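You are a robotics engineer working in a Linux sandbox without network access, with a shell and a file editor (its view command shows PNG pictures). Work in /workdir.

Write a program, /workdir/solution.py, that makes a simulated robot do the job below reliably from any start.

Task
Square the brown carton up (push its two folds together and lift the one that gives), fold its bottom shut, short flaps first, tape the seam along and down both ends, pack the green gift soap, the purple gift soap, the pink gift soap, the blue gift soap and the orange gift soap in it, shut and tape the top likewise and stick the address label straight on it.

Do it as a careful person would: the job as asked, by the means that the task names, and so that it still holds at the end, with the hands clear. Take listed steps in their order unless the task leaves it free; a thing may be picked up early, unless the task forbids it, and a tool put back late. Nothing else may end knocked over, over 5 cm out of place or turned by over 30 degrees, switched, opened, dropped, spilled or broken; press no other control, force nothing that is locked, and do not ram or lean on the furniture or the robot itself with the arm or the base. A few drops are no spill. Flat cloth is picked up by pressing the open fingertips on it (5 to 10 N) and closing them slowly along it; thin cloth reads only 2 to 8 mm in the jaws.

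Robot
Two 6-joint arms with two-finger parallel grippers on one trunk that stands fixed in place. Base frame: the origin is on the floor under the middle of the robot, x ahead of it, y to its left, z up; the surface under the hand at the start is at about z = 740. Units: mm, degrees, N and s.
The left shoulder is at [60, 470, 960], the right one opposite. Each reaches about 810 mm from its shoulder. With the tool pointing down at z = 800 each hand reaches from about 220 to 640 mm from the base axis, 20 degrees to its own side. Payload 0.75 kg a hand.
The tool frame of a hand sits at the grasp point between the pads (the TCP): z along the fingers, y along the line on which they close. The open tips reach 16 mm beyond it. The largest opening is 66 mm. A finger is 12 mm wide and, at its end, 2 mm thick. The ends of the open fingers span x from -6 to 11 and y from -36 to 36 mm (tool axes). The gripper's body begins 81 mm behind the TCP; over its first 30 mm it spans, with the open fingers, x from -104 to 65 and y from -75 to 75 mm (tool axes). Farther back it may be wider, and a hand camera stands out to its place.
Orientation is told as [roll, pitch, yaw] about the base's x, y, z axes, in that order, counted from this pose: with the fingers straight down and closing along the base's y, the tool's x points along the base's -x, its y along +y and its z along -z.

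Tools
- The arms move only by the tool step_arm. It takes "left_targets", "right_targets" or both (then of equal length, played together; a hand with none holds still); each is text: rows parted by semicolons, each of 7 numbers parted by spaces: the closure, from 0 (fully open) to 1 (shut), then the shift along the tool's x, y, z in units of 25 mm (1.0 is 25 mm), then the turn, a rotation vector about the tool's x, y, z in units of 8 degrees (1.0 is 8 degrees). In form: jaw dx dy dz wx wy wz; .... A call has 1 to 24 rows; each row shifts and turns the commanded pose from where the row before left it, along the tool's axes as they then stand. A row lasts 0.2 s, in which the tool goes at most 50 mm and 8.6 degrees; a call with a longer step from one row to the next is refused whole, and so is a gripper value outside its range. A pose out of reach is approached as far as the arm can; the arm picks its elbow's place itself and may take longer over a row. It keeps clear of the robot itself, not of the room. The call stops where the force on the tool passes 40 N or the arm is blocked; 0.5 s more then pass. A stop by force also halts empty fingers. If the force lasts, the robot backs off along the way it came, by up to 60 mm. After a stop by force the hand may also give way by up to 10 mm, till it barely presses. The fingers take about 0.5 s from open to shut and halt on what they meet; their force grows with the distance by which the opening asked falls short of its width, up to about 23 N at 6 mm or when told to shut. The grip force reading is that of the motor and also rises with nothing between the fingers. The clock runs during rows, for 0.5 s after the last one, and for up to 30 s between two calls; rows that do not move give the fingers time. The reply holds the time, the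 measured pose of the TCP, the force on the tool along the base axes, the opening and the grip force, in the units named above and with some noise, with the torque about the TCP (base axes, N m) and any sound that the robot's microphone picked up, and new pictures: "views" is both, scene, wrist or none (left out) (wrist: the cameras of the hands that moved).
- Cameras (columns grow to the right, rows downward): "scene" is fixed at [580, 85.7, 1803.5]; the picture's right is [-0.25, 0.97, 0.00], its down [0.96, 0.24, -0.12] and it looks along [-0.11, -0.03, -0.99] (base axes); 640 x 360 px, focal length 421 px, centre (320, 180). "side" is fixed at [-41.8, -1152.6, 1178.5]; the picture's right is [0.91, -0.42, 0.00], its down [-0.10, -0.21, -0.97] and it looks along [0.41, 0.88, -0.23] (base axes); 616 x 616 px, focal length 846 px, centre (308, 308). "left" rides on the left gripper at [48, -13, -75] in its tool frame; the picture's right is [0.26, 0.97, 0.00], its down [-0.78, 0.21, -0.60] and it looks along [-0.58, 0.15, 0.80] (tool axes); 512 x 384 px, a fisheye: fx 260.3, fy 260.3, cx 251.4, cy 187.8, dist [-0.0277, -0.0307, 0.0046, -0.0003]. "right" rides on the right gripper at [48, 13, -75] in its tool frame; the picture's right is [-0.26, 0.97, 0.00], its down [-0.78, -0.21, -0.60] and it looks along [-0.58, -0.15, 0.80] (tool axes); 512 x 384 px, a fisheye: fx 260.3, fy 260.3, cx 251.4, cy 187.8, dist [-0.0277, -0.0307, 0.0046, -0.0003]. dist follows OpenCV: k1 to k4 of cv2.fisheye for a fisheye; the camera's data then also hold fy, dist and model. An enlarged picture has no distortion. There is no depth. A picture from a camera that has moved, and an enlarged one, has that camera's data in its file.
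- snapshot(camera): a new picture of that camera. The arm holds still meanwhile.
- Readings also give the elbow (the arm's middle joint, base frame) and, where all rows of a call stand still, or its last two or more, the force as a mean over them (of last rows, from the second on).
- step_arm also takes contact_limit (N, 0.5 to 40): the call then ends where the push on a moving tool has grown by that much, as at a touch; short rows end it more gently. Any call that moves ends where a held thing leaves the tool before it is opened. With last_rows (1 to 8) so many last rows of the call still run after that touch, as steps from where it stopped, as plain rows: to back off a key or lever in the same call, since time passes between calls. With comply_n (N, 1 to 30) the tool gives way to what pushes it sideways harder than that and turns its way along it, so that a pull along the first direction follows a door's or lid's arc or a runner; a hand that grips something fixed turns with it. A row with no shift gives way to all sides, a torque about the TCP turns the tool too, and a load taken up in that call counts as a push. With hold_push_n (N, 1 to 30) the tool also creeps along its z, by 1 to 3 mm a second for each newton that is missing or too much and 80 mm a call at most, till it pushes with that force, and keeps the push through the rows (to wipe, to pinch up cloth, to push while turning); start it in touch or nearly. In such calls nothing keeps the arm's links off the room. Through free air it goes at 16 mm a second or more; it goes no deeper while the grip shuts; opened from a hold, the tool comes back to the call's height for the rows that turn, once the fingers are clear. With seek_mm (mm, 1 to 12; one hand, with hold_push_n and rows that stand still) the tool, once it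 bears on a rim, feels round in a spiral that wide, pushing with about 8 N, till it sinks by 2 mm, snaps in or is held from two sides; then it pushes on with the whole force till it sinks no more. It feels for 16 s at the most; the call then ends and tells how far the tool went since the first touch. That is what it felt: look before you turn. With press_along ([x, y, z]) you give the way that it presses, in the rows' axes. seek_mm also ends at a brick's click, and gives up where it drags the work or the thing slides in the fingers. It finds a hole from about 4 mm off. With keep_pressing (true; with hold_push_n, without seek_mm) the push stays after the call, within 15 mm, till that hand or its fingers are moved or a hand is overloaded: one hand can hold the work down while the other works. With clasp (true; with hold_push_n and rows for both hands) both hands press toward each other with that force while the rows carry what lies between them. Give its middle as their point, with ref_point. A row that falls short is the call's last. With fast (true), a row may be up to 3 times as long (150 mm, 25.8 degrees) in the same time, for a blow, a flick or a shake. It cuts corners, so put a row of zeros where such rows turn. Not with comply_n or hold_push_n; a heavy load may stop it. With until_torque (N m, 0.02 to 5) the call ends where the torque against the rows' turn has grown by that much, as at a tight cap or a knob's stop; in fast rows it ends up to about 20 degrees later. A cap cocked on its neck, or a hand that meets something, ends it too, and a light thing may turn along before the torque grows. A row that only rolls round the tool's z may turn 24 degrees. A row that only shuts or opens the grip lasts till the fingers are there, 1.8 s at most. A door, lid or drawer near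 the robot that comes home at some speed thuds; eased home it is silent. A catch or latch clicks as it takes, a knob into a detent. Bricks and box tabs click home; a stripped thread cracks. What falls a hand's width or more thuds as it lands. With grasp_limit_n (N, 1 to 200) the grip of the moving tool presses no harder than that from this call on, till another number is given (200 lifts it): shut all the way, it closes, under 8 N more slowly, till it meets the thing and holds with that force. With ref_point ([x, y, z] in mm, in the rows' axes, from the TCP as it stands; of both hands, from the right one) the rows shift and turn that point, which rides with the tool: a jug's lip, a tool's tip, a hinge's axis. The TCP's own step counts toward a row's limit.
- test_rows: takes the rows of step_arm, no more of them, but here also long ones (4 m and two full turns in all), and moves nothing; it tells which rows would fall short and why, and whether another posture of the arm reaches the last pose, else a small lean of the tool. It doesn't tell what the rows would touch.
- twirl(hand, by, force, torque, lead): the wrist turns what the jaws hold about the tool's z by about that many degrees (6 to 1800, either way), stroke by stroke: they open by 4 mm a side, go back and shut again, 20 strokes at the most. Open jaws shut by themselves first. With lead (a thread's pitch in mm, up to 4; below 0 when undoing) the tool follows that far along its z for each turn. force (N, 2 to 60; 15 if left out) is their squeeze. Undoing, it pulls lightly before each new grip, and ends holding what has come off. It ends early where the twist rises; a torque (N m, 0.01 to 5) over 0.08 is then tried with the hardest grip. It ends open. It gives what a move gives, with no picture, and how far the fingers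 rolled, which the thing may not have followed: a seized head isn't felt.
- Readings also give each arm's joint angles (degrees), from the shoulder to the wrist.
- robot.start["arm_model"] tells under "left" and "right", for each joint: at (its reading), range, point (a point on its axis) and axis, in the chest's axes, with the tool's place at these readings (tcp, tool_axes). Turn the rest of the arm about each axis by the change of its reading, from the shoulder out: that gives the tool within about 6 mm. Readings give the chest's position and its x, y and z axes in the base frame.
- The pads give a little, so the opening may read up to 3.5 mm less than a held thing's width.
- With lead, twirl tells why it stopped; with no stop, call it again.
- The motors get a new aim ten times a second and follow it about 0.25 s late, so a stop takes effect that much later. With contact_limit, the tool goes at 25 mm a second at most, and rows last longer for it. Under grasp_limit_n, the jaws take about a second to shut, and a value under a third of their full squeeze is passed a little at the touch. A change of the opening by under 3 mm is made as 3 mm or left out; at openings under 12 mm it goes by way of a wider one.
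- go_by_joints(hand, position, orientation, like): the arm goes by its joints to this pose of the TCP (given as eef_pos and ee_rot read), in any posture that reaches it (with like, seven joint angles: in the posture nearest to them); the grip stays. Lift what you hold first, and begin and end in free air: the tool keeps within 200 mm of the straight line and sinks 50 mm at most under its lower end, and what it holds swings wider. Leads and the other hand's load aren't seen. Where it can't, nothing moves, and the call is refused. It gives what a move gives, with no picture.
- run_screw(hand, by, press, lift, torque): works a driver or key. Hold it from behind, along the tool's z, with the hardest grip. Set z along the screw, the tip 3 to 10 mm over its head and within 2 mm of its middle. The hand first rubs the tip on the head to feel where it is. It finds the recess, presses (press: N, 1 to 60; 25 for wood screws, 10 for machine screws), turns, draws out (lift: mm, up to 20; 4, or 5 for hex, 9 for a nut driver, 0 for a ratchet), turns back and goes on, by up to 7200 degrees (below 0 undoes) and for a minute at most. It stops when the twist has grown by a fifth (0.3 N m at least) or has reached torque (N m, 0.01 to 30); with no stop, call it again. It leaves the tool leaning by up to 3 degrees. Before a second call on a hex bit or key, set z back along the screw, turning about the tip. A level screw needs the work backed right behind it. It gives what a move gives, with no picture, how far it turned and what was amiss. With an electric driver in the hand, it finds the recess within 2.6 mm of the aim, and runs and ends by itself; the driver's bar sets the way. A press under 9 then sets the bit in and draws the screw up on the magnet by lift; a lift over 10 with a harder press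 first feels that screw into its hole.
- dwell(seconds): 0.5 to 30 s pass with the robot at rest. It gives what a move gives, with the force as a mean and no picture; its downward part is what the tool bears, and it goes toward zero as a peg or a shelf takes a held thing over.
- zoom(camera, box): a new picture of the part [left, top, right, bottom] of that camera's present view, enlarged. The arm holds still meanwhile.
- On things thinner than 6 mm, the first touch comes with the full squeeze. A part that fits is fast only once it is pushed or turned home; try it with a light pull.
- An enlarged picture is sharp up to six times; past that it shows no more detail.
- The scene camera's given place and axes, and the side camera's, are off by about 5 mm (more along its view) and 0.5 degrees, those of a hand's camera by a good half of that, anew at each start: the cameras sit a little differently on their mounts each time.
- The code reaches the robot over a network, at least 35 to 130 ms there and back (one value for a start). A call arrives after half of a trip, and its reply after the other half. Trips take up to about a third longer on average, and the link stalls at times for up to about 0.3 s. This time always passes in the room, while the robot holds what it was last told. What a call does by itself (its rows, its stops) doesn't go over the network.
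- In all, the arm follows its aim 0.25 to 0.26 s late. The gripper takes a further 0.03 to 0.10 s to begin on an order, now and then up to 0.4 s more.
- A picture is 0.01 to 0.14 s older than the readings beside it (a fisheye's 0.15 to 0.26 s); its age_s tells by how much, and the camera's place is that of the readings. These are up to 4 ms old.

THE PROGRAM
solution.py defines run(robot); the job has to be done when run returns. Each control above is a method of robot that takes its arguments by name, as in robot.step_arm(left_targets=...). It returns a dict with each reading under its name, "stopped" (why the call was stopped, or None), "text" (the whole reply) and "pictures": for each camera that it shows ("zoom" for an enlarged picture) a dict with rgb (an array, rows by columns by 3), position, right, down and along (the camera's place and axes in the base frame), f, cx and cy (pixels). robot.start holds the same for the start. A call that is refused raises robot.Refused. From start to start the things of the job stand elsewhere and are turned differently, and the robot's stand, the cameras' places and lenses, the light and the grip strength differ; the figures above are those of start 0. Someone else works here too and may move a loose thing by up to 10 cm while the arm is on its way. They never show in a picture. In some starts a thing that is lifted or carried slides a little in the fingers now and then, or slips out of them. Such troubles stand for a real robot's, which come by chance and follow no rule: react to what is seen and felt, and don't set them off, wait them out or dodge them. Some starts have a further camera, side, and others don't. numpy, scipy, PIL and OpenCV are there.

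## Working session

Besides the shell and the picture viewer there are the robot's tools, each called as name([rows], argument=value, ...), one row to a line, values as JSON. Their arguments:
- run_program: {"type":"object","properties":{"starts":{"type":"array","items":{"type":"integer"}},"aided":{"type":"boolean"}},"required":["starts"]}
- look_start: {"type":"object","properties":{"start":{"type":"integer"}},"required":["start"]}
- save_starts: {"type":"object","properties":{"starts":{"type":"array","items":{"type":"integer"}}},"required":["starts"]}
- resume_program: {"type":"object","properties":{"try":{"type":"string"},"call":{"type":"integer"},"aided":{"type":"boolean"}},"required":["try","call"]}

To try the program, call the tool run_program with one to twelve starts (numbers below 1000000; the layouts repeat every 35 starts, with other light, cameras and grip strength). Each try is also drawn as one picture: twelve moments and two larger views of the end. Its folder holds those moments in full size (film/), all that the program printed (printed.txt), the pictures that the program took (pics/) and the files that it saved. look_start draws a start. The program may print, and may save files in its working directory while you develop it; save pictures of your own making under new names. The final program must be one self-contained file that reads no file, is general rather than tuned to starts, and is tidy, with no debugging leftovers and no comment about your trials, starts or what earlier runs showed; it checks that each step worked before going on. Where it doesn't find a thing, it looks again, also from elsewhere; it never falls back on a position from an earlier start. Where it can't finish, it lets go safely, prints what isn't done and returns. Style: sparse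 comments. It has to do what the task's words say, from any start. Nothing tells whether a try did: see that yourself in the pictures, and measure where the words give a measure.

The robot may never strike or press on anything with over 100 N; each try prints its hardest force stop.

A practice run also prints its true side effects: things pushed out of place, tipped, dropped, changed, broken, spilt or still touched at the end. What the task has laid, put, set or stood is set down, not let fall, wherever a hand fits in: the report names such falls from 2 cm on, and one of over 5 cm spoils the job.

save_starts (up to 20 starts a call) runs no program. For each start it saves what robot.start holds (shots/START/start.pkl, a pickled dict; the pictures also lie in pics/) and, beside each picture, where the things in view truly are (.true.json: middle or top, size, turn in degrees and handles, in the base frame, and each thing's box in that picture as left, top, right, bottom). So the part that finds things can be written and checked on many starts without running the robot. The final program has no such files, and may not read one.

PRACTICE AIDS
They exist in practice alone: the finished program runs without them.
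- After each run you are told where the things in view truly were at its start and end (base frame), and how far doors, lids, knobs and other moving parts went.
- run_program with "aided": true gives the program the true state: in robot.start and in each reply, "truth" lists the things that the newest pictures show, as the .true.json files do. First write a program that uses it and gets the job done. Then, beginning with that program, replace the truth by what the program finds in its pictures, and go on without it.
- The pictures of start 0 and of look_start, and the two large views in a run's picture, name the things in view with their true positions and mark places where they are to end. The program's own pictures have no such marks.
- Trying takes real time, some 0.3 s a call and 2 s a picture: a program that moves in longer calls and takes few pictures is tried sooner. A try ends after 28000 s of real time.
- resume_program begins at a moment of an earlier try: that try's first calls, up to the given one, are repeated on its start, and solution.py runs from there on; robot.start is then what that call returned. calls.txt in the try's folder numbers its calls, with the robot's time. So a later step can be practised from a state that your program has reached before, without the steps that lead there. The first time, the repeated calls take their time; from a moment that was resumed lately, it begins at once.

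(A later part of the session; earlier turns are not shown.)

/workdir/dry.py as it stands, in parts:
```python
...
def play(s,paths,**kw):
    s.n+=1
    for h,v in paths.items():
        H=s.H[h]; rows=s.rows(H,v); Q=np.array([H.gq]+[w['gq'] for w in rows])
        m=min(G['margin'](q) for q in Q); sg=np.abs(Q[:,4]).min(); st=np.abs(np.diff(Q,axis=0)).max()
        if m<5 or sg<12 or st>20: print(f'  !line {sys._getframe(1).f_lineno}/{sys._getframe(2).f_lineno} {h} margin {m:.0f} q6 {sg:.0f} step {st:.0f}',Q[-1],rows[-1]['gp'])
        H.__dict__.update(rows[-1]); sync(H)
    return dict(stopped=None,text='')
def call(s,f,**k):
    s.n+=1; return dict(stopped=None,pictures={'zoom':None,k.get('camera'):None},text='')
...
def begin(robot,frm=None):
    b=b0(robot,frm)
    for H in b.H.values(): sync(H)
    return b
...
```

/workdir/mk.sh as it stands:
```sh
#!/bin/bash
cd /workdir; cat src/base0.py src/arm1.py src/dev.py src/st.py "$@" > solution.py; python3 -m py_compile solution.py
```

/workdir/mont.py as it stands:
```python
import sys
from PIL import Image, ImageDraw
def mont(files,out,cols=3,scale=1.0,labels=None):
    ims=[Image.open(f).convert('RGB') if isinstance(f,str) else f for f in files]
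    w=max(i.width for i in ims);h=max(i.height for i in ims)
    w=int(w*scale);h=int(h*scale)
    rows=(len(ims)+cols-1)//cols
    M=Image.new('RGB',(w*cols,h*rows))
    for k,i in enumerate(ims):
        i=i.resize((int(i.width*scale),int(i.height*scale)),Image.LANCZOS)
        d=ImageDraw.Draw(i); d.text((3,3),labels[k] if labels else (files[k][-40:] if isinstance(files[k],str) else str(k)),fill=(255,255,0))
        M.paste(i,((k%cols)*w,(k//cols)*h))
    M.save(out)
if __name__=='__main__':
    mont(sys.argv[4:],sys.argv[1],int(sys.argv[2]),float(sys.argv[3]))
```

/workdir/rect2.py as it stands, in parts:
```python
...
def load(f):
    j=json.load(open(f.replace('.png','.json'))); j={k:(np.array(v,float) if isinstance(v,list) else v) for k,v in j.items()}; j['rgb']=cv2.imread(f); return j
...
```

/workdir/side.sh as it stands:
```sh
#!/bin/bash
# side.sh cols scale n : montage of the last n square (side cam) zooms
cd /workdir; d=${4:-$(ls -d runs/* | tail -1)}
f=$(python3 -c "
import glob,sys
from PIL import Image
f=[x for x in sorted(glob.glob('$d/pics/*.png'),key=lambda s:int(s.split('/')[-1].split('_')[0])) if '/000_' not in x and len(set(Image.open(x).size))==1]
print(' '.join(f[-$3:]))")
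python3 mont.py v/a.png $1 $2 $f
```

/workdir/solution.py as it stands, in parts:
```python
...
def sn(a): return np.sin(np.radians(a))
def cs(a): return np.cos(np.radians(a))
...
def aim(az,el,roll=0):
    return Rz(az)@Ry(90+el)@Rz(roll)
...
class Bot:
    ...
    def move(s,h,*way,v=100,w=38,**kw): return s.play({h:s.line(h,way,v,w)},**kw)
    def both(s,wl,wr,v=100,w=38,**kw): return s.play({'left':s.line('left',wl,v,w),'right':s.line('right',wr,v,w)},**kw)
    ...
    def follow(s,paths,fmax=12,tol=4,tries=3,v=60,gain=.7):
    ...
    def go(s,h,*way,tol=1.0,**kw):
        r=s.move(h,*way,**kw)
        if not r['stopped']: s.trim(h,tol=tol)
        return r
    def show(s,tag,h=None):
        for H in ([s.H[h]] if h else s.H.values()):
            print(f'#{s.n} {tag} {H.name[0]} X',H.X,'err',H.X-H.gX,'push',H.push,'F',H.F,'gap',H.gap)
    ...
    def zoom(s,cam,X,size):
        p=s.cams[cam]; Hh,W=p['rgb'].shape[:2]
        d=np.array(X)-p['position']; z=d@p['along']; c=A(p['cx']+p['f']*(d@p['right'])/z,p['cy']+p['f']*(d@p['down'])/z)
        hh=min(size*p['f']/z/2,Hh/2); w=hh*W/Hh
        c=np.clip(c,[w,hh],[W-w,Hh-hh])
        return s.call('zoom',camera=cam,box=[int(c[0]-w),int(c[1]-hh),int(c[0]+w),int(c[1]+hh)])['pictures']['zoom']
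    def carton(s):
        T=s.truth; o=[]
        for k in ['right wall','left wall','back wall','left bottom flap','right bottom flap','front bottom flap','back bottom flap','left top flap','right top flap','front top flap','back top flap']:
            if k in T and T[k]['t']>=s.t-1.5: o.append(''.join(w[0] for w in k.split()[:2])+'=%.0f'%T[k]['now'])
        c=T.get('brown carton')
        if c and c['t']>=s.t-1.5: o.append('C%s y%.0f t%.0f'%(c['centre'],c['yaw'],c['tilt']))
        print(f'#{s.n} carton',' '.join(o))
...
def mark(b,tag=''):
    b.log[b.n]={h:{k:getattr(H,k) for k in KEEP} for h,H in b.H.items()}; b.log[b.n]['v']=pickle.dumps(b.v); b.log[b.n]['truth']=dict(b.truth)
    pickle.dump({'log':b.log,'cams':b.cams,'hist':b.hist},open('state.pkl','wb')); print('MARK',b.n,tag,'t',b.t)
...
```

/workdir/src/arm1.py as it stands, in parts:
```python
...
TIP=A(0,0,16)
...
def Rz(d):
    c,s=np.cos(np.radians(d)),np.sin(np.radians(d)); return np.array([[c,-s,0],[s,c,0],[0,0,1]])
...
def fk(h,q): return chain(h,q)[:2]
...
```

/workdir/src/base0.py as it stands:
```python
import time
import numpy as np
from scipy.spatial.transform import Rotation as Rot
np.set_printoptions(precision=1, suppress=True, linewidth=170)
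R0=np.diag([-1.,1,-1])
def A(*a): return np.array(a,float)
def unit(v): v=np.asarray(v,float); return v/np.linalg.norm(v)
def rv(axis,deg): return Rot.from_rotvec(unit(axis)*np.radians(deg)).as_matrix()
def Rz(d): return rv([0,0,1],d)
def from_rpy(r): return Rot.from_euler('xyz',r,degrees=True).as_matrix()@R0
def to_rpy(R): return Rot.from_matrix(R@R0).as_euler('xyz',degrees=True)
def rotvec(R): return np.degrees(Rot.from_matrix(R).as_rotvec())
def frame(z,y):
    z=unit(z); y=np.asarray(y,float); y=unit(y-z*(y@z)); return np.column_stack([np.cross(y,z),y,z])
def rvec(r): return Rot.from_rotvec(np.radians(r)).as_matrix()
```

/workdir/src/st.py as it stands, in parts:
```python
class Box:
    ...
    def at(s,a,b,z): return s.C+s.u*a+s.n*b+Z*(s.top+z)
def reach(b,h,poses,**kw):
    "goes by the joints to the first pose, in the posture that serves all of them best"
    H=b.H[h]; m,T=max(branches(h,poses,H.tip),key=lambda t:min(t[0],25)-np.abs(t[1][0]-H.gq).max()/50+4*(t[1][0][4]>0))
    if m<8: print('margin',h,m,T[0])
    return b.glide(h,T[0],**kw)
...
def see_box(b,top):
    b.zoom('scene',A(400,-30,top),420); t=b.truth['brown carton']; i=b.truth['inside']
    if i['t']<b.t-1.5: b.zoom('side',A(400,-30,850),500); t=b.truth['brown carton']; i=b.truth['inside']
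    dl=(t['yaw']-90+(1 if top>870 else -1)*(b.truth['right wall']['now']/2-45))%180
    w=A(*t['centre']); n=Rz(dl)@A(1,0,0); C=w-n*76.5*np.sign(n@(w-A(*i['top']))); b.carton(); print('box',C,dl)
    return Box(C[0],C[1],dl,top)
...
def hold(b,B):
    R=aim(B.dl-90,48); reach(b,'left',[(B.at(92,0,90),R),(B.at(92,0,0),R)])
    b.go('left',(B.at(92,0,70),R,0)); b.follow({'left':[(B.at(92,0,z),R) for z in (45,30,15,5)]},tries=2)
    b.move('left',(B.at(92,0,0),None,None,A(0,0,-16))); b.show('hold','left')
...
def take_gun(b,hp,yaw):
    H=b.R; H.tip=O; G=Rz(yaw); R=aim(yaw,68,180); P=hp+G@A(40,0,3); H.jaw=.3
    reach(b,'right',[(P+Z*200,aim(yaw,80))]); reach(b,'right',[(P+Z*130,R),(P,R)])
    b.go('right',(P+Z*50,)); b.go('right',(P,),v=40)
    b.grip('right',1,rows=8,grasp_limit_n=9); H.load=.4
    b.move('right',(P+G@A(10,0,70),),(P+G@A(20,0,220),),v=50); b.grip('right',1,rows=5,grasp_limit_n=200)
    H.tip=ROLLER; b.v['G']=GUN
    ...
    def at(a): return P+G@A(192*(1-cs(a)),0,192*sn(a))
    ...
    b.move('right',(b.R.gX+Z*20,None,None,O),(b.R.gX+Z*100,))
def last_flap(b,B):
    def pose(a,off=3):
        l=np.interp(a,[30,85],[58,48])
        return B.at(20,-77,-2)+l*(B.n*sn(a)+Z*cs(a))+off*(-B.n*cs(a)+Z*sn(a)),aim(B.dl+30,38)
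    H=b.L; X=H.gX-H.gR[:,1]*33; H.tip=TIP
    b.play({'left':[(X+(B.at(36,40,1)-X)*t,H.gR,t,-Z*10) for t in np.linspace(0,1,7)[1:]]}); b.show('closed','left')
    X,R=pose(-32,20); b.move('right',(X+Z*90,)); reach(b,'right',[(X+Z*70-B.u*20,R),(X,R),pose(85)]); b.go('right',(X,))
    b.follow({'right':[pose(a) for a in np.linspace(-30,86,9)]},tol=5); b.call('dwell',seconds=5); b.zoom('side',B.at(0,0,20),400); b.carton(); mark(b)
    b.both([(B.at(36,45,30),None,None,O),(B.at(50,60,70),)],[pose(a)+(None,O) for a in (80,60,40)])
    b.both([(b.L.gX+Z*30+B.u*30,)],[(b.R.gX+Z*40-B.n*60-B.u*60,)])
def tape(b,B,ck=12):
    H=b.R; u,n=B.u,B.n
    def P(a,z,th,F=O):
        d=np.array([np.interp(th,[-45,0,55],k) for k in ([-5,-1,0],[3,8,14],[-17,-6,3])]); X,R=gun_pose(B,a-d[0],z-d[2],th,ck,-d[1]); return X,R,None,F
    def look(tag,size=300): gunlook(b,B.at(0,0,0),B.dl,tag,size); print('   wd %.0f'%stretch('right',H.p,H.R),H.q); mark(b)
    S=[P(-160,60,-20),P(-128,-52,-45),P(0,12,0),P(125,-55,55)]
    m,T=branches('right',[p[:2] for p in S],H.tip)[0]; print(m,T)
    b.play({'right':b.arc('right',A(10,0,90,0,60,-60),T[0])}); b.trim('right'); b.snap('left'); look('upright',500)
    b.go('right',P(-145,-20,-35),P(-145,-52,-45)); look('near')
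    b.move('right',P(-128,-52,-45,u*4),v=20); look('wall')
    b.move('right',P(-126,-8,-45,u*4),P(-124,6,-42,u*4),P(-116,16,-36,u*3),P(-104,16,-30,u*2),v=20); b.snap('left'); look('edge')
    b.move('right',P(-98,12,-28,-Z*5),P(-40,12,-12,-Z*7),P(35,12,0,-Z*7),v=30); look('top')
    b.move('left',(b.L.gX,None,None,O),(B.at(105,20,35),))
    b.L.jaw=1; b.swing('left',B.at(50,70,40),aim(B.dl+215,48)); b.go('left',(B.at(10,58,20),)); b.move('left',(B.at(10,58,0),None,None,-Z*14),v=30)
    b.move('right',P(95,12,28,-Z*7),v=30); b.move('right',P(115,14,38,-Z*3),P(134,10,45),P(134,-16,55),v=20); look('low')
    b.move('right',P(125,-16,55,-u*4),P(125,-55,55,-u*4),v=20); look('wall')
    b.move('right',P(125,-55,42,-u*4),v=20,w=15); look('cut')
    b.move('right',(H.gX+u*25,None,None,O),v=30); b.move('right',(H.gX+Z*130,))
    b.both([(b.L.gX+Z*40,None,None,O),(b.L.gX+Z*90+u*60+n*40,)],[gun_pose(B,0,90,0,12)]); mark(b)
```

resume_program(try="092_start20", call=535, aided=true)

```text
start 20: the program ran to its end; ended at 875 s after 80 calls; force stops 1, the hardest at 52 N; side effects: tape gun is still touched; picture: runs/093_start20/film.png
truly, at the start (base frame, mm): brown carton middle [478.0, 74.0, 742.0], turned -85.0 degrees; green gift soap middle [615.0, 306.0, 764.0], turned 100.0 degrees; brown carton inside top [438.0, 70.0, 818.0], turned -85.0 degrees; purple gift soap middle [602.0, 415.0, 764.0], turned 93.0 degrees; pink gift soap middle [531.0, 296.0, 764.0], turned 95.0 degrees; blue gift soap middle [517.0, 405.0, 764.0], turned 102.0 degrees; orange gift soap middle [440.0, 340.0, 764.0], turned 99.0 degrees; address label middle [372.0, -438.0, 824.0], turned -89.0 degrees; brown carton back bottom flap middle [408.0, -83.0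, 751.0], turned to 0.0 degrees (shut 90.0, open 0.0); brown carton right bottom flap middle [415.0, -118.0, 744.0], turned to -0.0 degrees (shut 90.0, open 0.0); brown carton front bottom flap middle [394.0, 66.0, 742.0], turned to 0.0 degrees (shut 90.0, open 0.0); brown carton back wall middle [491.0, -76.0, 751.0], turned to 178.0 degrees (shut 90.0, open 0.0); brown carton left bottom flap middle [395.0, 101.0, 748.0], turned to 0.0 degrees (shut 90.0, open 0.0); brown carton right wall middle [495.0, -111.0, 744.0], turned to 2.0 degrees (shut 90.0, open 0.0); soap board middle [524.0, 351.0, 744.0], turned 97.0 degrees; brown carton left wall middle [474.0, 109.0, 748.0], turned to 2.0 degrees (shut 90.0, open 0.0)
truly, at the end (base frame, mm): brown carton middle [425.0, 47.0, 788.0], turned -70.0 degrees; green gift soap middle [344.0, -51.0, 762.0], turned 15.0 degrees; brown carton inside top [353.0, 20.0, 748.0], turned -70.0 degrees; pink gift soap middle [332.0, 8.0, 759.0], turned 18.0 degrees; blue gift soap middle [354.0, -61.0, 792.0], turned 44.0 degrees; orange gift soap middle [303.0, 60.0, 792.0], turned 28.0 degrees; address label middle [371.0, -439.0, 824.0], turned -88.0 degrees; brown carton front top flap middle [405.0, 40.0, 866.0], turned to 32.3 degrees (shut 90.0, open 0.0); red tape gun middle [258.0, 74.0, 1004.0], turned -53.0 degrees; brown carton front bottom flap middle [389.0, 34.0, 742.0], turned to 89.9 degrees (shut 90.0, open 0.0); brown carton right top flap middle [378.0, -52.0, 835.0], turned to 81.3 degrees (shut 90.0, open 0.0); brown carton right wall middle [393.0, -87.0, 788.0], turned to 87.6 degrees (shut 90.0, open 0.0); brown carton left top flap middle [329.0, 87.0, 830.0], turned to 88.2 degrees (shut 90.0, open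 0.0); brown carton right bottom flap middle [378.0, -52.0, 746.0], turned to 89.7 degrees (shut 90.0, open 0.0); brown carton left bottom flap middle [329.0, 87.0, 746.0], turned to 89.7 degrees (shut 90.0, open 0.0); brown carton back bottom flap middle [319.0, 1.0, 742.0], turned to 89.9 degrees (shut 90.0, open 0.0)
truly, parts that move: brown carton back bottom flap turns from 90 (shut) to 0 (open) degrees: 0 at the start, 0 to 90.1 on the way, 89.9 at the end; brown carton right bottom flap turns from 90 (shut) to 0 (open) degrees: -0 at the start, -0 to 89.7 on the way, 89.7 at the end; brown carton front bottom flap turns from 90 (shut) to 0 (open) degrees: 0 at the start, 0 to 90.1 on the way, 89.9 at the end; brown carton back wall turns from 90 (shut) to 0 (open) degrees: 178 at the start, 92.3 to 178 on the way, 92.3 at the end; brown carton left bottom flap turns from 90 (shut) to 0 (open) degrees: 0 at the start, 0 to 89.8 on the way, 89.7 at the end; brown carton right wall turns from 90 (shut) to 0 (open) degrees: 2 at the start, 2 to 87.7 on the way, 87.6 at the end; brown carton left wall turns from 90 (shut) to 0 (open) degrees: 2 at the start, 2 to 87.7 on the way, 87.6 at the end; brown carton front top flap turns from 90 (shut) to 0 (open) degrees: 0.5 at the start, -57.7 to 90.3 on the way, 32.3 at the end
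n lw=88 bw=92 lb=90 fb=90 bb=90 lt=89 ft=50 bt=-39 C[494.0, 25.0, 810.0] y-46 t99
box [440.  -29.2 810. ] 45.150000000000006
MARK 569  t 794.5
{'name': 'red tape gun', 'centre': [463.0, -313.0, 778.0], 'size': [307.0, 125.0, 58.0], 'yaw': 3.0, 'tilt': 0, 'foot_top_z': [749.0, 807.0], 'handles': [[370.0, -336.0, 778.0]], 't': 782.5}
MARK 582  t 822.9
13.714904379251223 [[ 11.9  21.8  69.5  43.4  60.1 -37.1]
 [  4.6  42.2  72.7  68.3  65.  -52.1]
 [ 47.3   6.9  95.5  -3.1  30.6   4.1]
 [ 93.   56.3  50.3 -68.9  79.4  40.8]]
587 upright unz read [-160.2   -5.8   69.4] true [-164.4   -3.3   62.4] tilt -16 cock 12 push [0. 0. 0.] res [ 0.3  0.  -0.1] F [-2.6  4.4 -8.6] gap 21.7
   wd 530 [ 11.8  22.   69.5  43.2  60.  -37.1]
MARK 587  t 830.5
591 near unz read [-139.5   -3.   -38.6] true [-137.8   -6.1  -49.7] tilt -41 cock 11 push [0. 0. 0.] res [ 0.2 -2.   1.4] F [-14.3  16.  -10.8] gap 21.7
   wd 531 [  3.3  44.5  69.   67.3  66.5 -51. ]
MARK 591  t 834.7
NOTE 592 heard: rip
593 wall unz read [-127.7   -4.   -34.6] true [-131.3   -5.2  -51.6] tilt -39 cock 12 push [ 4. -0.  0.] res [ 1.6 -2.   1. ] F [-17.8  14.  -10.1] gap 21.8
   wd 521 [  4.   42.1  72.9  68.7  65.3 -53.2]
MARK 593  t 836.4
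NOTE 594 heard: rip
596 edge unz read [-86.4  -2.2  36.3] true [-90.6 -11.9  21.8] tilt -27 cock 9 push [2. 0. 0.] res [-1.3  1.5 -2.1] F [-10.7  15.5  -3. ] gap 21.8
   wd 497 [ 13.1  23.3  81.1  57.   56.1 -43. ]
MARK 596  t 841.5
NOTE 597 heard: snap
599 top unz read [ 26.  -18.1   4.8] true [ 23.5 -20.3   1.6] tilt 4 cock 9 push [ 0.  0. -7.] res [ 0.6 -0.3  5.4] F [ -3.6 -10.8  -6.8] gap 21.8
   wd 449 [ 51.9   7.8  95.6 -10.6  32.1  13.3]
MARK 599  t 847.9
608 low unz read [126.4  -9.  -11.5] true [115.4 -55.6  -3.5] tilt 60 cock -3 push [0. 0. 0.] res [ 1.5 -0.2  0. ] F [-16.5 -11.5  -0.6] gap 21.7
   wd 581 [ 93.   54.9  44.6 -68.4  82.1  33.8]
MARK 608  t 865.4
610 wall unz read [ 90.8  -6.1 -36.7] true [ 81.5 -54.7 -27. ] tilt 64 cock -4 push [-4.  0.  0.] res [ 5.7  3.1 -3.2] F [1.6 0.6 5.1] gap 21.7
   wd 570 [ 90.9  55.7  51.  -71.2  80.4  37.9]
MARK 610  t 868.7
612 cut unz read [ 89.6  -5.6 -42.4] true [ 77.9 -56.7 -35.2] tilt 51 cock -5 push [-4.  0.  0.] res [ 5.2  1.3 -1. ] F [13.  13.8 -4.6] gap 21.8
   wd 538 [ 86.9  42.4  66.1 -65.6  70.   46.6]
MARK 612  t 870.4
STOP 615 stopped in row 3 (right hand): the force on the tool passed its limit at 52 N (the readings are from after the stop); the commanded pose is now the measured one
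MARK 615  t 875.1
```

```bash
cd /workdir && ./side.sh 4 0.6 12
```

```text
(no output)
```

View /workdir/v/a.png

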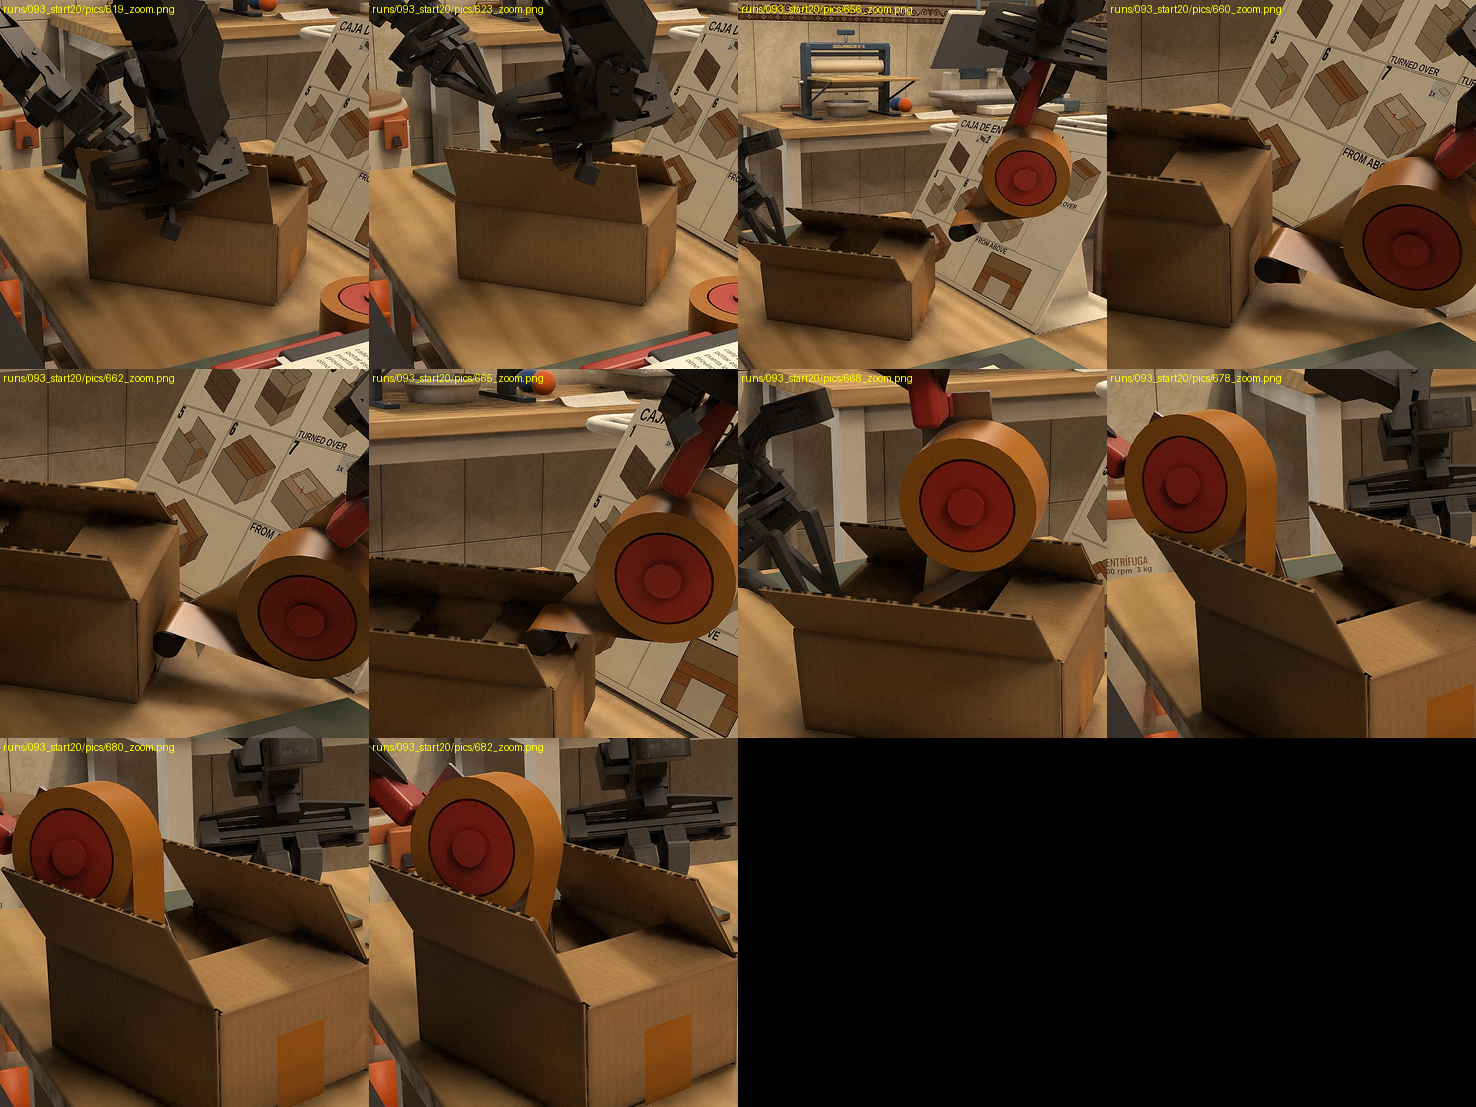

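```bash
cd /workdir && head -12 runs/093_start20/printed.txt; python3 mont.py v/a.png 2 1.1 runs/093_start20/pics/619_zoom.png runs/093_start20/pics/623_zoom.png; python3 - <<'E'
import pickle,numpy as np
np.set_printoptions(precision=1,suppress=True,linewidth=170)
exec(open('src/base0.py').read()); exec(open('src/arm1.py').read())
S=pickle.load(open('runs/093_start20/state.pkl','rb'))
C=A(401.1,-68.4,835); M=Rz(52.15).T
for h in S['hist']:
    if 536<=h['n']<=558 and h['h']=='right':
        p,R=fk('right',h['q']); g,G=fk('right',h['gq']); print(h['n'],(M@(p+R@TIP-C))[[1,0,2]],(M@(g+G@TIP-C))[[1,0,2]],h['F'],h['q'])
E
```

```text
#536 closed l X [384.9 -16.6 828.4] err [-12.2  -1.9  -7.6] push [ -0.  -0. -10.] F [-8.   7.3  8.9] gap 0.0
#552 carton lw=88 bw=92 lb=90 fb=90 bb=90 lt=97 ft=51 bt=-22 C[501.0, 32.0, 787.0] y-46 t90
MARK 552  t 777.7
#555 carton rw=88 lw=88 bw=92 lb=90 lt=89 rt=85 ft=50 bt=-22 C[501.0, 32.0, 787.0] y-46 t90
MARK 555  t 781.6
#568 hold l X [328.9 -12.5 844.8] err [ 0.5 -0.5  9.8] push [  0.   0. -16.] F [-1.1  0.9 21.6] gap 65.0
#569 carton lw=88 bw=92 lb=90 fb=90 bb=90 lt=89 ft=50 bt=-39 C[494.0, 25.0, 810.0] y-46 t99
box [440.  -29.2 810. ] 45.150000000000006
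MARK 569  t 794.5
{'name': 'red tape gun', 'centre': [463.0, -313.0, 778.0], 'size': [307.0, 125.0, 58.0], 'yaw': 3.0, 'tilt': 0, 'foot_top_z': [749.0, 807.0], 'handles': [[370.0, -336.0, 778.0]], 't': 782.5}
MARK 582  t 822.9
13.714904379251223 [[ 11.9  21.8  69.5  43.4  60.1 -37.1]
537 [  19.5 -123.3  125.3] [  20.  -124.7  126.6] [ 8.4  7.8 -1. ] [ 46.9   0.6 107.4  10.6  58.  -10.7]
539 [  -0.9 -124.2  106.8] [   0.  -124.7  106.6] [ 9.5  4.2 -3. ] [  29.1   -3.1  131.9   73.6   41.  -108. ]
540 [  20.9 -125.4   35.5] [  20.  -124.7   36.6] [ 1.2 -0.4  4.9] [  33.3    7.3  138.1   97.3   36.7 -134.3]
541 [  20.4 -124.8   37.3] [  20.  -124.7   36.6] [ 0.4  0.8 -4.8] [  33.1    7.1  137.8   96.6   36.9 -133.5]
542 [  19.8 -108.5   46.6] [  20.  -108.6   46.7] [-5.8 -4.1  2.1] [  34.     7.6  134.2   93.3   36.2 -128.4]
543 [ 18.8 -95.   52.1] [ 20.  -95.4  53.1] [-6.  -5.7  2.1] [  34.7    8.4  131.1   90.7   35.6 -124.6]
544 [ 20.4 -80.1  56.7] [ 20.  -81.   55.9] [-6.4 -5.5  1.4] [  35.7    9.7  127.9   88.8   35.1 -121.3]
545 [ 18.  -68.1  55.4] [ 20.  -66.4  55.1] [ -9.8 -11.1   5.5] [  36.    11.5  125.3   87.5   34.8 -119.6]
546 [ 16.8 -53.4  50.7] [ 20.  -52.4  50.6] [-7.8 -9.1  3.9] [  36.6   14.1  122.4   87.8   34.1 -119.3]
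547 [ 22.5 -41.9  40.9] [ 20.  -41.6  41.1] [-8.6 -9.6  4.5] [  37.8   17.1  120.3   89.4   33.7 -120.8]
548 [ 21.9 -34.3  30. ] [ 20.  -34.1  29.4] [-8.3 -8.9  4.5] [  37.9   19.7  118.8   91.2   33.8 -123.1]
549 [ 20.4 -28.9  19.1] [ 20.  -30.1  16.9] [-8.6 -9.4  7.5] [  37.9   22.   117.9   93.9   33.8 -126.4]
550 [ 20.5 -28.1   4.3] [ 20.  -29.4   4.3] [-5.1 -4.8  5.1] [  38.    24.3  117.8   97.1   33.8 -129.7]
553 [ 18.7 -42.9  43.6] [ 20.  -43.2  43. ] [ 7.5  7.4 -6.9] [  37.3   16.6  120.3   88.6   33.8 -119.7]
554 [ -41.  -103.3   84.2] [ -40.  -103.2   83. ] [ 9.7  4.7 -4.9] [  23.9    5.7  126.1   74.8   43.7 -114. ]
```

View /workdir/v/a.png

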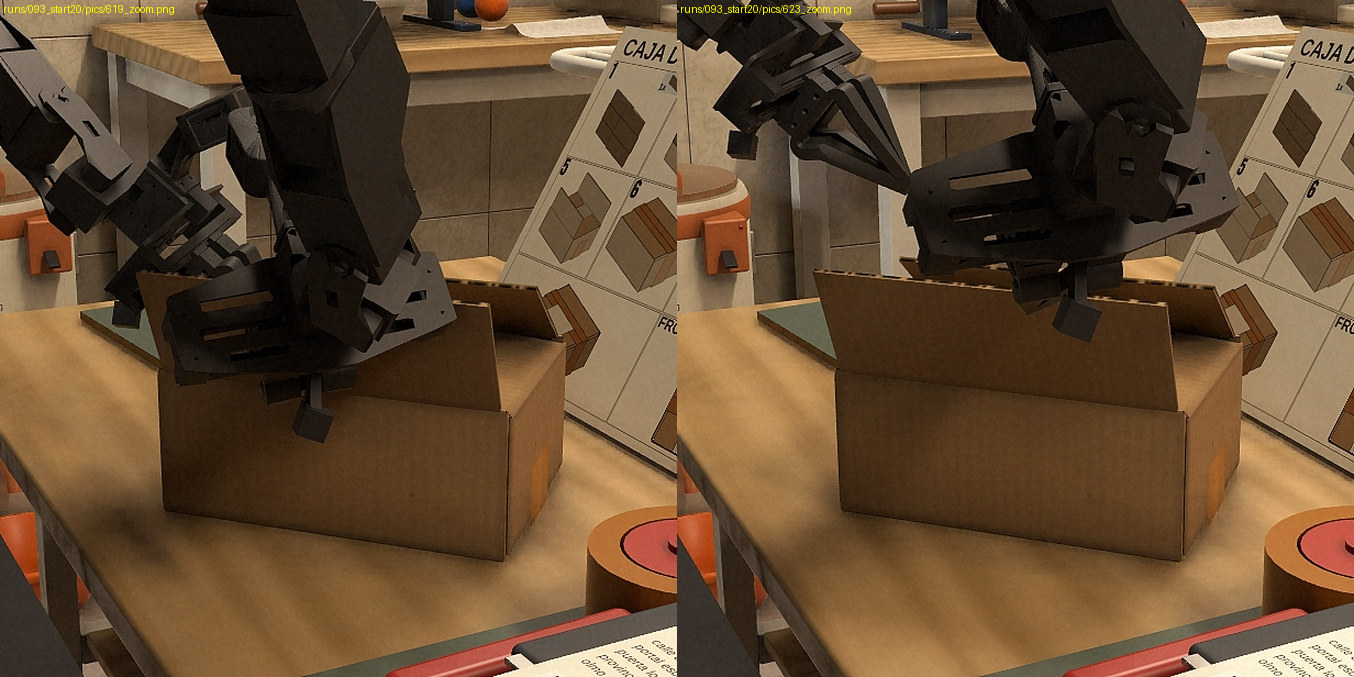

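```bash
cd /workdir && python3 - <<'E'
s=open('src/st.py').read()
a=s.index("def last_flap"); e=s.index("def tape(")
s=s[:a]+'''def last_flap(b,B):
    def pose(a,off=3):
        l=np.interp(a,[30,85],[60,48])
        return B.at(45,-77,-2)+l*(B.n*sn(a)+Z*cs(a))+off*(-B.n*cs(a)+Z*sn(a)),aim(B.dl+30,38)
    H=b.L; b.move('left',(B.at(55,45,0),aim(B.dl-90,40),0,-Z*9)); H.tip=A(0,-20,16)
    b.move('left',(B.at(55,56,0),None,.39),(None,aim(B.dl-90,40,-30)),v=60); brace=(B.at(55,45,-2),H.gR); b.move('left',brace); b.show('braced','left')
    X,R=pose(-32,20); b.move('right',(X+Z*90,)); reach(b,'right',[(X+Z*70-B.u*20,R),(X,R),pose(85)]); b.go('right',(X,)); b.zoom('side',B.at(0,0,20),400); b.carton(); mark(b)
    for aa in ((-30,-15,0),(15,30),(45,60,75,86)):
        b.follow({'right':[pose(a) for a in aa],'left':[brace]*len(aa)},tol=6); b.zoom('side',B.at(0,0,20),400); b.carton(); b.show('fold')
    b.call('dwell',seconds=5); mark(b)
    b.both([(B.at(55,55,30),None,None,O),(B.at(60,70,70),)],[pose(a)+(None,O) for a in (80,60,40)]); H.tip=TIP
    b.both([(b.L.gX+Z*30+B.u*30,)],[(b.R.gX+Z*40-B.n*60-B.u*60,)])
'''+s[e:]
open('src/st.py','w').write(s)
E
cat > src/e2.py <<'E'
def run(robot):
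    b=begin(robot,('092_start20',535)); B=Box(*b.v['B'])
    last_flap(b,B); b.zoom('side',B.at(0,0,20),400); B=see_box(b,835); mark(b)
    if b.truth['back top flap']['now']<40: return
    hold(b,B); B=see_box(b,835); b.v['B']=(*B.C[:2],B.dl,B.top); mark(b)
    if b.truth['back top flap']['now']<80: return
    b.zoom('scene',A(420,-340,770),350); g=b.truth['red tape gun']
    take_gun(b,A(*g['handles'][0]),g['yaw']); mark(b)
    tape(b,B)
E
./mk.sh src/e2.py; sed 's/^    if b.truth.*return$//' solution.py > /tmp/s.py; cp solution.py /tmp/keep.py; cp /tmp/s.py solution.py; BOX=400,-68,52 python3 dry.py | grep -v wd; cp /tmp/keep.py solution.py; rm -f v/a.png
```

```text
26.767606732622106 [[  8.6  20.9  71.   46.9  66.9 -45.5]
 [  2.4  43.2  70.7  65.4  73.  -54.6]
 [ 43.9  -2.4 107.2  12.2  29.1 -16.2]
 [ 99.8  39.3  83.7 -72.7  73.8  56.6]]
  !line 228/448 left margin 39 q6 3 step 7 [  41.2   31.3   88.6 -129.7  -43.1   95.4] [404.3  28.6 886.9]
dry ok
```

resume_program(try="092_start20", call=535, aided=true)

```text
start 20: the program ran to its end; ended at 800 s after 43 calls; force stops 0; side effects: none; picture: runs/094_start20/film.png
truly, at the start (base frame, mm): brown carton middle [478.0, 74.0, 742.0], turned -85.0 degrees; green gift soap middle [615.0, 306.0, 764.0], turned 100.0 degrees; brown carton inside top [438.0, 70.0, 818.0], turned -85.0 degrees; purple gift soap middle [602.0, 415.0, 764.0], turned 93.0 degrees; pink gift soap middle [531.0, 296.0, 764.0], turned 95.0 degrees; blue gift soap middle [517.0, 405.0, 764.0], turned 102.0 degrees; orange gift soap middle [440.0, 340.0, 764.0], turned 99.0 degrees; address label middle [372.0, -438.0, 824.0], turned -89.0 degrees; brown carton back bottom flap middle [408.0, -83.0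, 751.0], turned to 0.0 degrees (shut 90.0, open 0.0); brown carton right bottom flap middle [415.0, -118.0, 744.0], turned to -0.0 degrees (shut 90.0, open 0.0); brown carton front bottom flap middle [394.0, 66.0, 742.0], turned to 0.0 degrees (shut 90.0, open 0.0); brown carton back wall middle [491.0, -76.0, 751.0], turned to 178.0 degrees (shut 90.0, open 0.0); brown carton left bottom flap middle [395.0, 101.0, 748.0], turned to 0.0 degrees (shut 90.0, open 0.0); brown carton right wall middle [495.0, -111.0, 744.0], turned to 2.0 degrees (shut 90.0, open 0.0); soap board middle [524.0, 351.0, 744.0], turned 97.0 degrees; brown carton left wall middle [474.0, 109.0, 748.0], turned to 2.0 degrees (shut 90.0, open 0.0)
truly, at the end (base frame, mm): brown carton middle [470.0, 16.0, 787.0], turned -44.0 degrees; green gift soap middle [443.0, -97.0, 762.0], turned 42.0 degrees; brown carton inside top [417.0, -39.0, 748.0], turned -44.0 degrees; pink gift soap middle [405.0, -55.0, 759.0], turned 42.0 degrees; blue gift soap middle [463.0, -97.0, 792.0], turned 74.0 degrees; address label middle [372.0, -439.0, 824.0], turned -89.0 degrees; brown carton back top flap middle [379.0, -87.0, 868.0], turned to 24.3 degrees (shut 90.0, open 0.0); brown carton left top flap middle [367.0, 11.0, 830.0], turned to 88.7 degrees (shut 90.0, open 0.0); brown carton front top flap middle [449.0, -5.0, 856.0], turned to 52.7 degrees (shut 90.0, open 0.0); brown carton back wall middle [368.0, -98.0, 787.0], turned to 92.2 degrees (shut 90.0, open 0.0); brown carton left wall middle [338.0, 37.0, 787.0], turned to 87.8 degrees (shut 90.0, open 0.0); brown carton right top flap middle [471.0, -93.0, 831.0], turned to 87.8 degrees (shut 90.0, open 0.0); brown carton right wall middle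 [499.0, -118.0, 787.0], turned to 87.8 degrees (shut 90.0, open 0.0); brown carton back bottom flap middle [394.0, -70.0, 742.0], turned to 90.0 degrees (shut 90.0, open 0.0); brown carton front bottom flap middle [444.0, -11.0, 742.0], turned to 90.0 degrees (shut 90.0, open 0.0); brown carton right bottom flap middle [471.0, -93.0, 745.0], turned to 89.7 degrees (shut 90.0, open 0.0)
truly, parts that move: brown carton back bottom flap turns from 90 (shut) to 0 (open) degrees: 0 at the start, 0 to 90 on the way, 90 at the end; brown carton right bottom flap turns from 90 (shut) to 0 (open) degrees: -0 at the start, -0 to 89.7 on the way, 89.7 at the end; brown carton front bottom flap turns from 90 (shut) to 0 (open) degrees: 0 at the start, 0 to 90 on the way, 90 at the end; brown carton back wall turns from 90 (shut) to 0 (open) degrees: 178 at the start, 92.2 to 178 on the way, 92.2 at the end; brown carton left bottom flap turns from 90 (shut) to 0 (open) degrees: 0 at the start, 0 to 89.7 on the way, 89.7 at the end; brown carton right wall turns from 90 (shut) to 0 (open) degrees: 2 at the start, 2 to 87.8 on the way, 87.8 at the end; brown carton left wall turns from 90 (shut) to 0 (open) degrees: 2 at the start, 2 to 87.8 on the way, 87.8 at the end; brown carton left top flap turns from 90 (shut) to 0 (open) degrees: 90 at the start, 88.7 to 90 on the way, 88.7 at the end
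#538 braced l X [387.1  -2.3 852.3] err [ 1.8 -3.2 19.3] push [ 0.  0. -9.] F [-7.  13.5 21.3] gap 39.1
#543 carton lw=88 bw=92 lb=90 fb=90 lt=90 rt=90 ft=90 bt=-29 C[468.0, 16.0, 787.0] y-44 t90
MARK 543  t 765.1
#553 carton lw=88 bw=92 lb=90 fb=90 lt=90 rt=90 ft=90 bt=-29 C[468.0, 16.0, 787.0] y-44 t90
#553 fold l X [387.4  -3.1 852. ] err [ 2.2 -4.  19. ] push [  2.9  -4.6 -16.1] F [-7.8 13.  26.5] gap 39.3
#553 fold r X [ 316.3 -103.4  892.9] err [-0.1  0.6 -0.1] push [-0.9 -0.9  1.2] F [-3.5 -5.9  2.8] gap 0.0
#560 carton lw=88 bw=92 lb=90 fb=90 lt=90 rt=90 ft=90 bt=-6 C[469.0, 16.0, 787.0] y-44 t90
#560 fold l X [387.7  -4.1 852.1] err [ 2.5 -4.9 19.1] push [  2.7  -4.8 -16.1] F [-5.2  9.6 25. ] gap 39.5
#560 fold r X [335.8 -78.6 886.3] err [ 0.7  1.4 -0.2] push [0.9 0.2 1. ] F [-3.8 -5.6  1.7] gap 0.0
#573 carton lw=88 bw=92 lb=90 fb=90 bb=90 lt=90 ft=90 bt=49 C[469.0, 16.0, 787.0] y-44 t90
#573 fold l X [388.3  -3.9 851.8] err [ 3.  -4.7 18.8] push [  2.1  -5.2 -16.1] F [-6.1 10.8 25.5] gap 39.2
#573 fold r X [348.4 -61.  850.9] err [ 0.9  3.  11.6] push [  3.2   1.7 -16.7] F [-6.  -7.3 27.8] gap 0.0
MARK 574  t 795.8
#578 carton rw=88 lw=88 bw=92 lb=90 lt=89 rt=88 ft=53 bt=24 C[470.0, 16.0, 787.0] y-44 t90
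box [417.9 -40.  787. ] 47.099999999999994
MARK 578  t 799.8
```

```bash
cd /workdir && head -24 $(ls -d runs/* | tail -1)/printed.txt; ./side.sh 5 0.5 15
```

```text
#538 braced l X [387.1  -2.3 852.3] err [ 1.8 -3.2 19.3] push [ 0.  0. -9.] F [-7.  13.5 21.3] gap 39.1
#543 carton lw=88 bw=92 lb=90 fb=90 lt=90 rt=90 ft=90 bt=-29 C[468.0, 16.0, 787.0] y-44 t90
MARK 543  t 765.1
#553 carton lw=88 bw=92 lb=90 fb=90 lt=90 rt=90 ft=90 bt=-29 C[468.0, 16.0, 787.0] y-44 t90
#553 fold l X [387.4  -3.1 852. ] err [ 2.2 -4.  19. ] push [  2.9  -4.6 -16.1] F [-7.8 13.  26.5] gap 39.3
#553 fold r X [ 316.3 -103.4  892.9] err [-0.1  0.6 -0.1] push [-0.9 -0.9  1.2] F [-3.5 -5.9  2.8] gap 0.0
#560 carton lw=88 bw=92 lb=90 fb=90 lt=90 rt=90 ft=90 bt=-6 C[469.0, 16.0, 787.0] y-44 t90
#560 fold l X [387.7  -4.1 852.1] err [ 2.5 -4.9 19.1] push [  2.7  -4.8 -16.1] F [-5.2  9.6 25. ] gap 39.5
#560 fold r X [335.8 -78.6 886.3] err [ 0.7  1.4 -0.2] push [0.9 0.2 1. ] F [-3.8 -5.6  1.7] gap 0.0
#573 carton lw=88 bw=92 lb=90 fb=90 bb=90 lt=90 ft=90 bt=49 C[469.0, 16.0, 787.0] y-44 t90
#573 fold l X [388.3  -3.9 851.8] err [ 3.  -4.7 18.8] push [  2.1  -5.2 -16.1] F [-6.1 10.8 25.5] gap 39.2
#573 fold r X [348.4 -61.  850.9] err [ 0.9  3.  11.6] push [  3.2   1.7 -16.7] F [-6.  -7.3 27.8] gap 0.0
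MARK 574  t 795.8
#578 carton rw=88 lw=88 bw=92 lb=90 lt=89 rt=88 ft=53 bt=24 C[470.0, 16.0, 787.0] y-44 t90
box [417.9 -40.  787. ] 47.099999999999994
MARK 578  t 799.8
```

View /workdir/v/a.png

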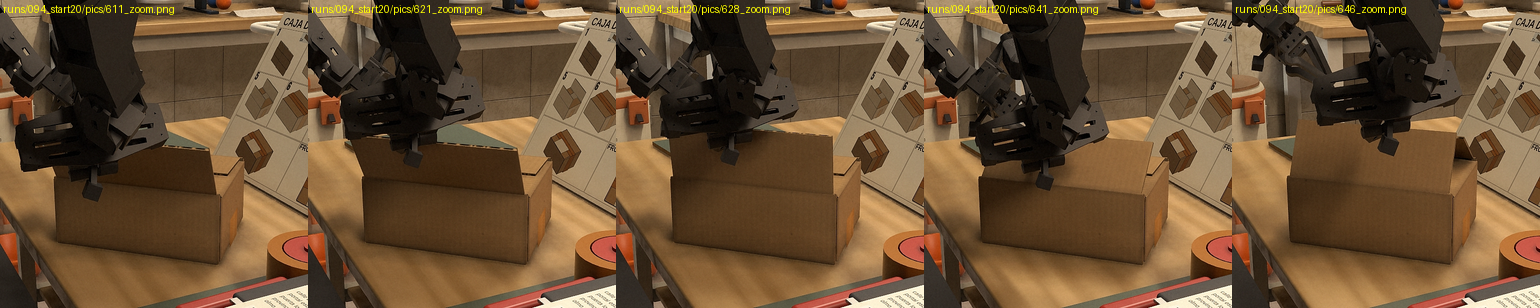

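```bash
cd /workdir && python3 - <<'E'
s=open('src/st.py').read()
a=s.index("    H=b.L; b.move('left',(B.at(55,45,0)"); e=s.index("    X,R=pose(-32,20)")
s=s[:a]+'''    H=b.L; b.move('left',(None,aim(B.dl-90,40,20)),(B.at(45,45,0),None,0,-Z*12),v=60); X=H.gX-H.gR[:,1]*33; H.tip=TIP
    b.play({'left':[(X+(B.at(45,42,0)-X)*t,H.gR,t,H.push) for t in np.linspace(0,1,7)[1:]]}); b.move('left',(None,aim(B.dl-90,45),None,-Z*16)); b.show('braced','left')
'''+s[e:]
s=s.replace("b.follow({'right':[pose(a) for a in aa],'left':[brace]*len(aa)},tol=6)","b.follow({'right':[pose(a) for a in aa]},tol=6)")
open('src/st.py','w').write(s)
E
./mk.sh src/e2.py; sed 's/^    if b.truth.*return$//' solution.py > /tmp/s.py; cp solution.py /tmp/keep.py; cp /tmp/s.py solution.py; BOX=400,-68,52 python3 dry.py | grep -v wd; cp /tmp/keep.py solution.py; rm -f v/a.png
```

```text
26.767606732622106 [[  8.6  20.9  71.   46.9  66.9 -45.5]
 [  2.4  43.2  70.7  65.4  73.  -54.6]
 [ 43.9  -2.4 107.2  12.2  29.1 -16.2]
 [ 99.8  39.3  83.7 -72.7  73.8  56.6]]
  !line 228/448 left margin 39 q6 3 step 7 [  41.2   31.3   88.6 -129.7  -43.1   95.4] [404.3  28.6 886.9]
dry ok
```

resume_program(try="092_start20", call=535, aided=true)

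```text
start 20: the program ran to its end; ended at 789 s after 29 calls; force stops 0; side effects: none; picture: runs/095_start20/film.png
truly, at the start (base frame, mm): brown carton middle [478.0, 74.0, 742.0], turned -85.0 degrees; green gift soap middle [615.0, 306.0, 764.0], turned 100.0 degrees; brown carton inside top [438.0, 70.0, 818.0], turned -85.0 degrees; purple gift soap middle [602.0, 415.0, 764.0], turned 93.0 degrees; pink gift soap middle [531.0, 296.0, 764.0], turned 95.0 degrees; blue gift soap middle [517.0, 405.0, 764.0], turned 102.0 degrees; orange gift soap middle [440.0, 340.0, 764.0], turned 99.0 degrees; address label middle [372.0, -438.0, 824.0], turned -89.0 degrees; brown carton back bottom flap middle [408.0, -83.0, 751.0], turned to 0.0 degrees (shut 90.0, open 0.0); brown carton right bottom flap middle [415.0, -118.0, 744.0], turned to -0.0 degrees (shut 90.0, open 0.0); brown carton front bottom flap middle [394.0, 66.0, 742.0], turned to 0.0 degrees (shut 90.0, open 0.0); brown carton back wall middle [491.0, -76.0, 751.0], turned to 178.0 degrees (shut 90.0, open 0.0); brown carton left bottom flap middle [395.0, 101.0, 748.0], turned to 0.0 degrees (shut 90.0, open 0.0); brown carton right wall middle [495.0, -111.0, 744.0], turned to 2.0 degrees (shut 90.0, open 0.0); soap board middle [524.0, 351.0, 744.0], turned 97.0 degrees; brown carton left wall middle [474.0, 109.0, 748.0], turned to 2.0 degrees (shut 90.0, open 0.0)
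truly, at the end (base frame, mm): brown carton middle [494.0, 23.0, 787.0], turned -50.0 degrees; green gift soap middle [455.0, -89.0, 762.0], turned 37.0 degrees; brown carton inside top [436.0, -27.0, 748.0], turned -50.0 degrees; pink gift soap middle [417.0, -47.0, 758.0], turned 39.0 degrees; blue gift soap middle [474.0, -91.0, 792.0], turned 69.0 degrees; orange gift soap middle [378.0, -11.0, 792.0], turned 45.0 degrees; address label middle [372.0, -439.0, 824.0], turned -89.0 degrees; brown carton back top flap middle [370.0, -90.0, 869.0], turned to -21.8 degrees (shut 90.0, open 0.0); brown carton left top flap middle [391.0, 28.0, 830.0], turned to 88.5 degrees (shut 90.0, open 0.0); brown carton front top flap middle [473.0, 4.0, 859.0], turned to 47.5 degrees (shut 90.0, open 0.0); brown carton left wall middle [365.0, 56.0, 787.0], turned to 87.7 degrees (shut 90.0, open 0.0); brown carton back wall middle [381.0, -81.0, 787.0], turned to 92.3 degrees (shut 90.0, open 0.0); brown carton right top flap middle [484.0, -86.0, 833.0], turned to 84.7 degrees (shut 90.0, open 0.0); brown carton left bottom flap middle [391.0, 28.0, 745.0], turned to 89.7 degrees (shut 90.0, open 0.0); brown carton right wall middle [510.0, -115.0, 787.0], turned to 87.7 degrees (shut 90.0, open 0.0); brown carton back bottom flap middle [410.0, -57.0, 742.0], turned to 90.0 degrees (shut 90.0, open 0.0)
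truly, parts that move: brown carton back bottom flap turns from 90 (shut) to 0 (open) degrees: 0 at the start, 0 to 90 on the way, 90 at the end; brown carton right bottom flap turns from 90 (shut) to 0 (open) degrees: -0 at the start, -0 to -0 on the way, -0 at the end; brown carton front bottom flap turns from 90 (shut) to 0 (open) degrees: 0 at the start, 0 to 90 on the way, 90 at the end; brown carton back wall turns from 90 (shut) to 0 (open) degrees: 178 at the start, 92.3 to 178 on the way, 92.3 at the end; brown carton left bottom flap turns from 90 (shut) to 0 (open) degrees: 0 at the start, 0 to 89.7 on the way, 89.7 at the end; brown carton right wall turns from 90 (shut) to 0 (open) degrees: 2 at the start, 2 to 87.7 on the way, 87.7 at the end; brown carton left wall turns from 90 (shut) to 0 (open) degrees: 2 at the start, 2 to 87.7 on the way, 87.7 at the end; brown carton left top flap turns from 90 (shut) to 0 (open) degrees: 90 at the start, 88.5 to 105.1 on the way, 88.5 at the end
#538 braced l X [379.   -8.4 829.6] err [-12.3  -0.8  -5.4] push [  0.   0. -16.] F [-2.3 -0.6 -0.4] gap 0.0
#543 carton lw=88 bw=92 lb=90 fb=90 bb=90 lt=98 ft=67 bt=-29 C[486.0, 7.0, 787.0] y-54 t90
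MARK 543  t 765.4
#547 carton lw=88 bw=92 lb=90 fb=90 bb=90 lt=98 ft=67 bt=-29 C[486.0, 7.0, 787.0] y-54 t90
#547 fold l X [379.   -8.4 829.6] err [-12.3  -0.8  -5.4] push [  0.   0. -16.] F [-2.9  0.1  0.1] gap 0.0
#547 fold r X [ 316.6 -104.3  892.5] err [ 0.2 -0.4 -0.5] push [-0.6 -0.9  0.9] F [-5.9 -6.   2.8] gap 0.0
#550 carton lw=88 bw=92 lb=90 fb=90 bb=90 lt=98 ft=67 bt=-21 C[491.0, 11.0, 787.0] y-53 t90
#550 fold l X [384.   -5.  829.6] err [-7.3  2.6 -5.4] push [  0.   0. -16.] F [-0.7  1.1 -0.3] gap 0.0
#550 fold r X [336.4 -80.8 887.8] err [ 1.3 -0.8  1.3] push [-0.3 -0.5  0.5] F [ -9.3 -11.7   6.7] gap 0.0
#559 carton lw=88 bw=92 lb=90 fb=90 bb=90 lt=97 rt=85 ft=48 bt=-12 C[494.0, 23.0, 787.0] y-50 t90
#559 fold l X [394.    2.4 830. ] err [ 2.7 10.1 -5. ] push [  0.   0. -16.] F [1.3 5.1 1.1] gap 0.0
#559 fold r X [352.  -65.8 851.5] err [ 4.4 -1.9 12.1] push [ -0.6   4.  -16.7] F [-12.3 -13.7  31.2] gap 0.0
MARK 560  t 784.7
#564 carton rw=88 lw=88 bw=92 lb=90 bb=90 lt=88 rt=85 ft=48 bt=-22 C[494.0, 23.0, 787.0] y-50 t90
box [436.4 -27.3 787. ] 41.150000000000006
MARK 564  t 788.7
```

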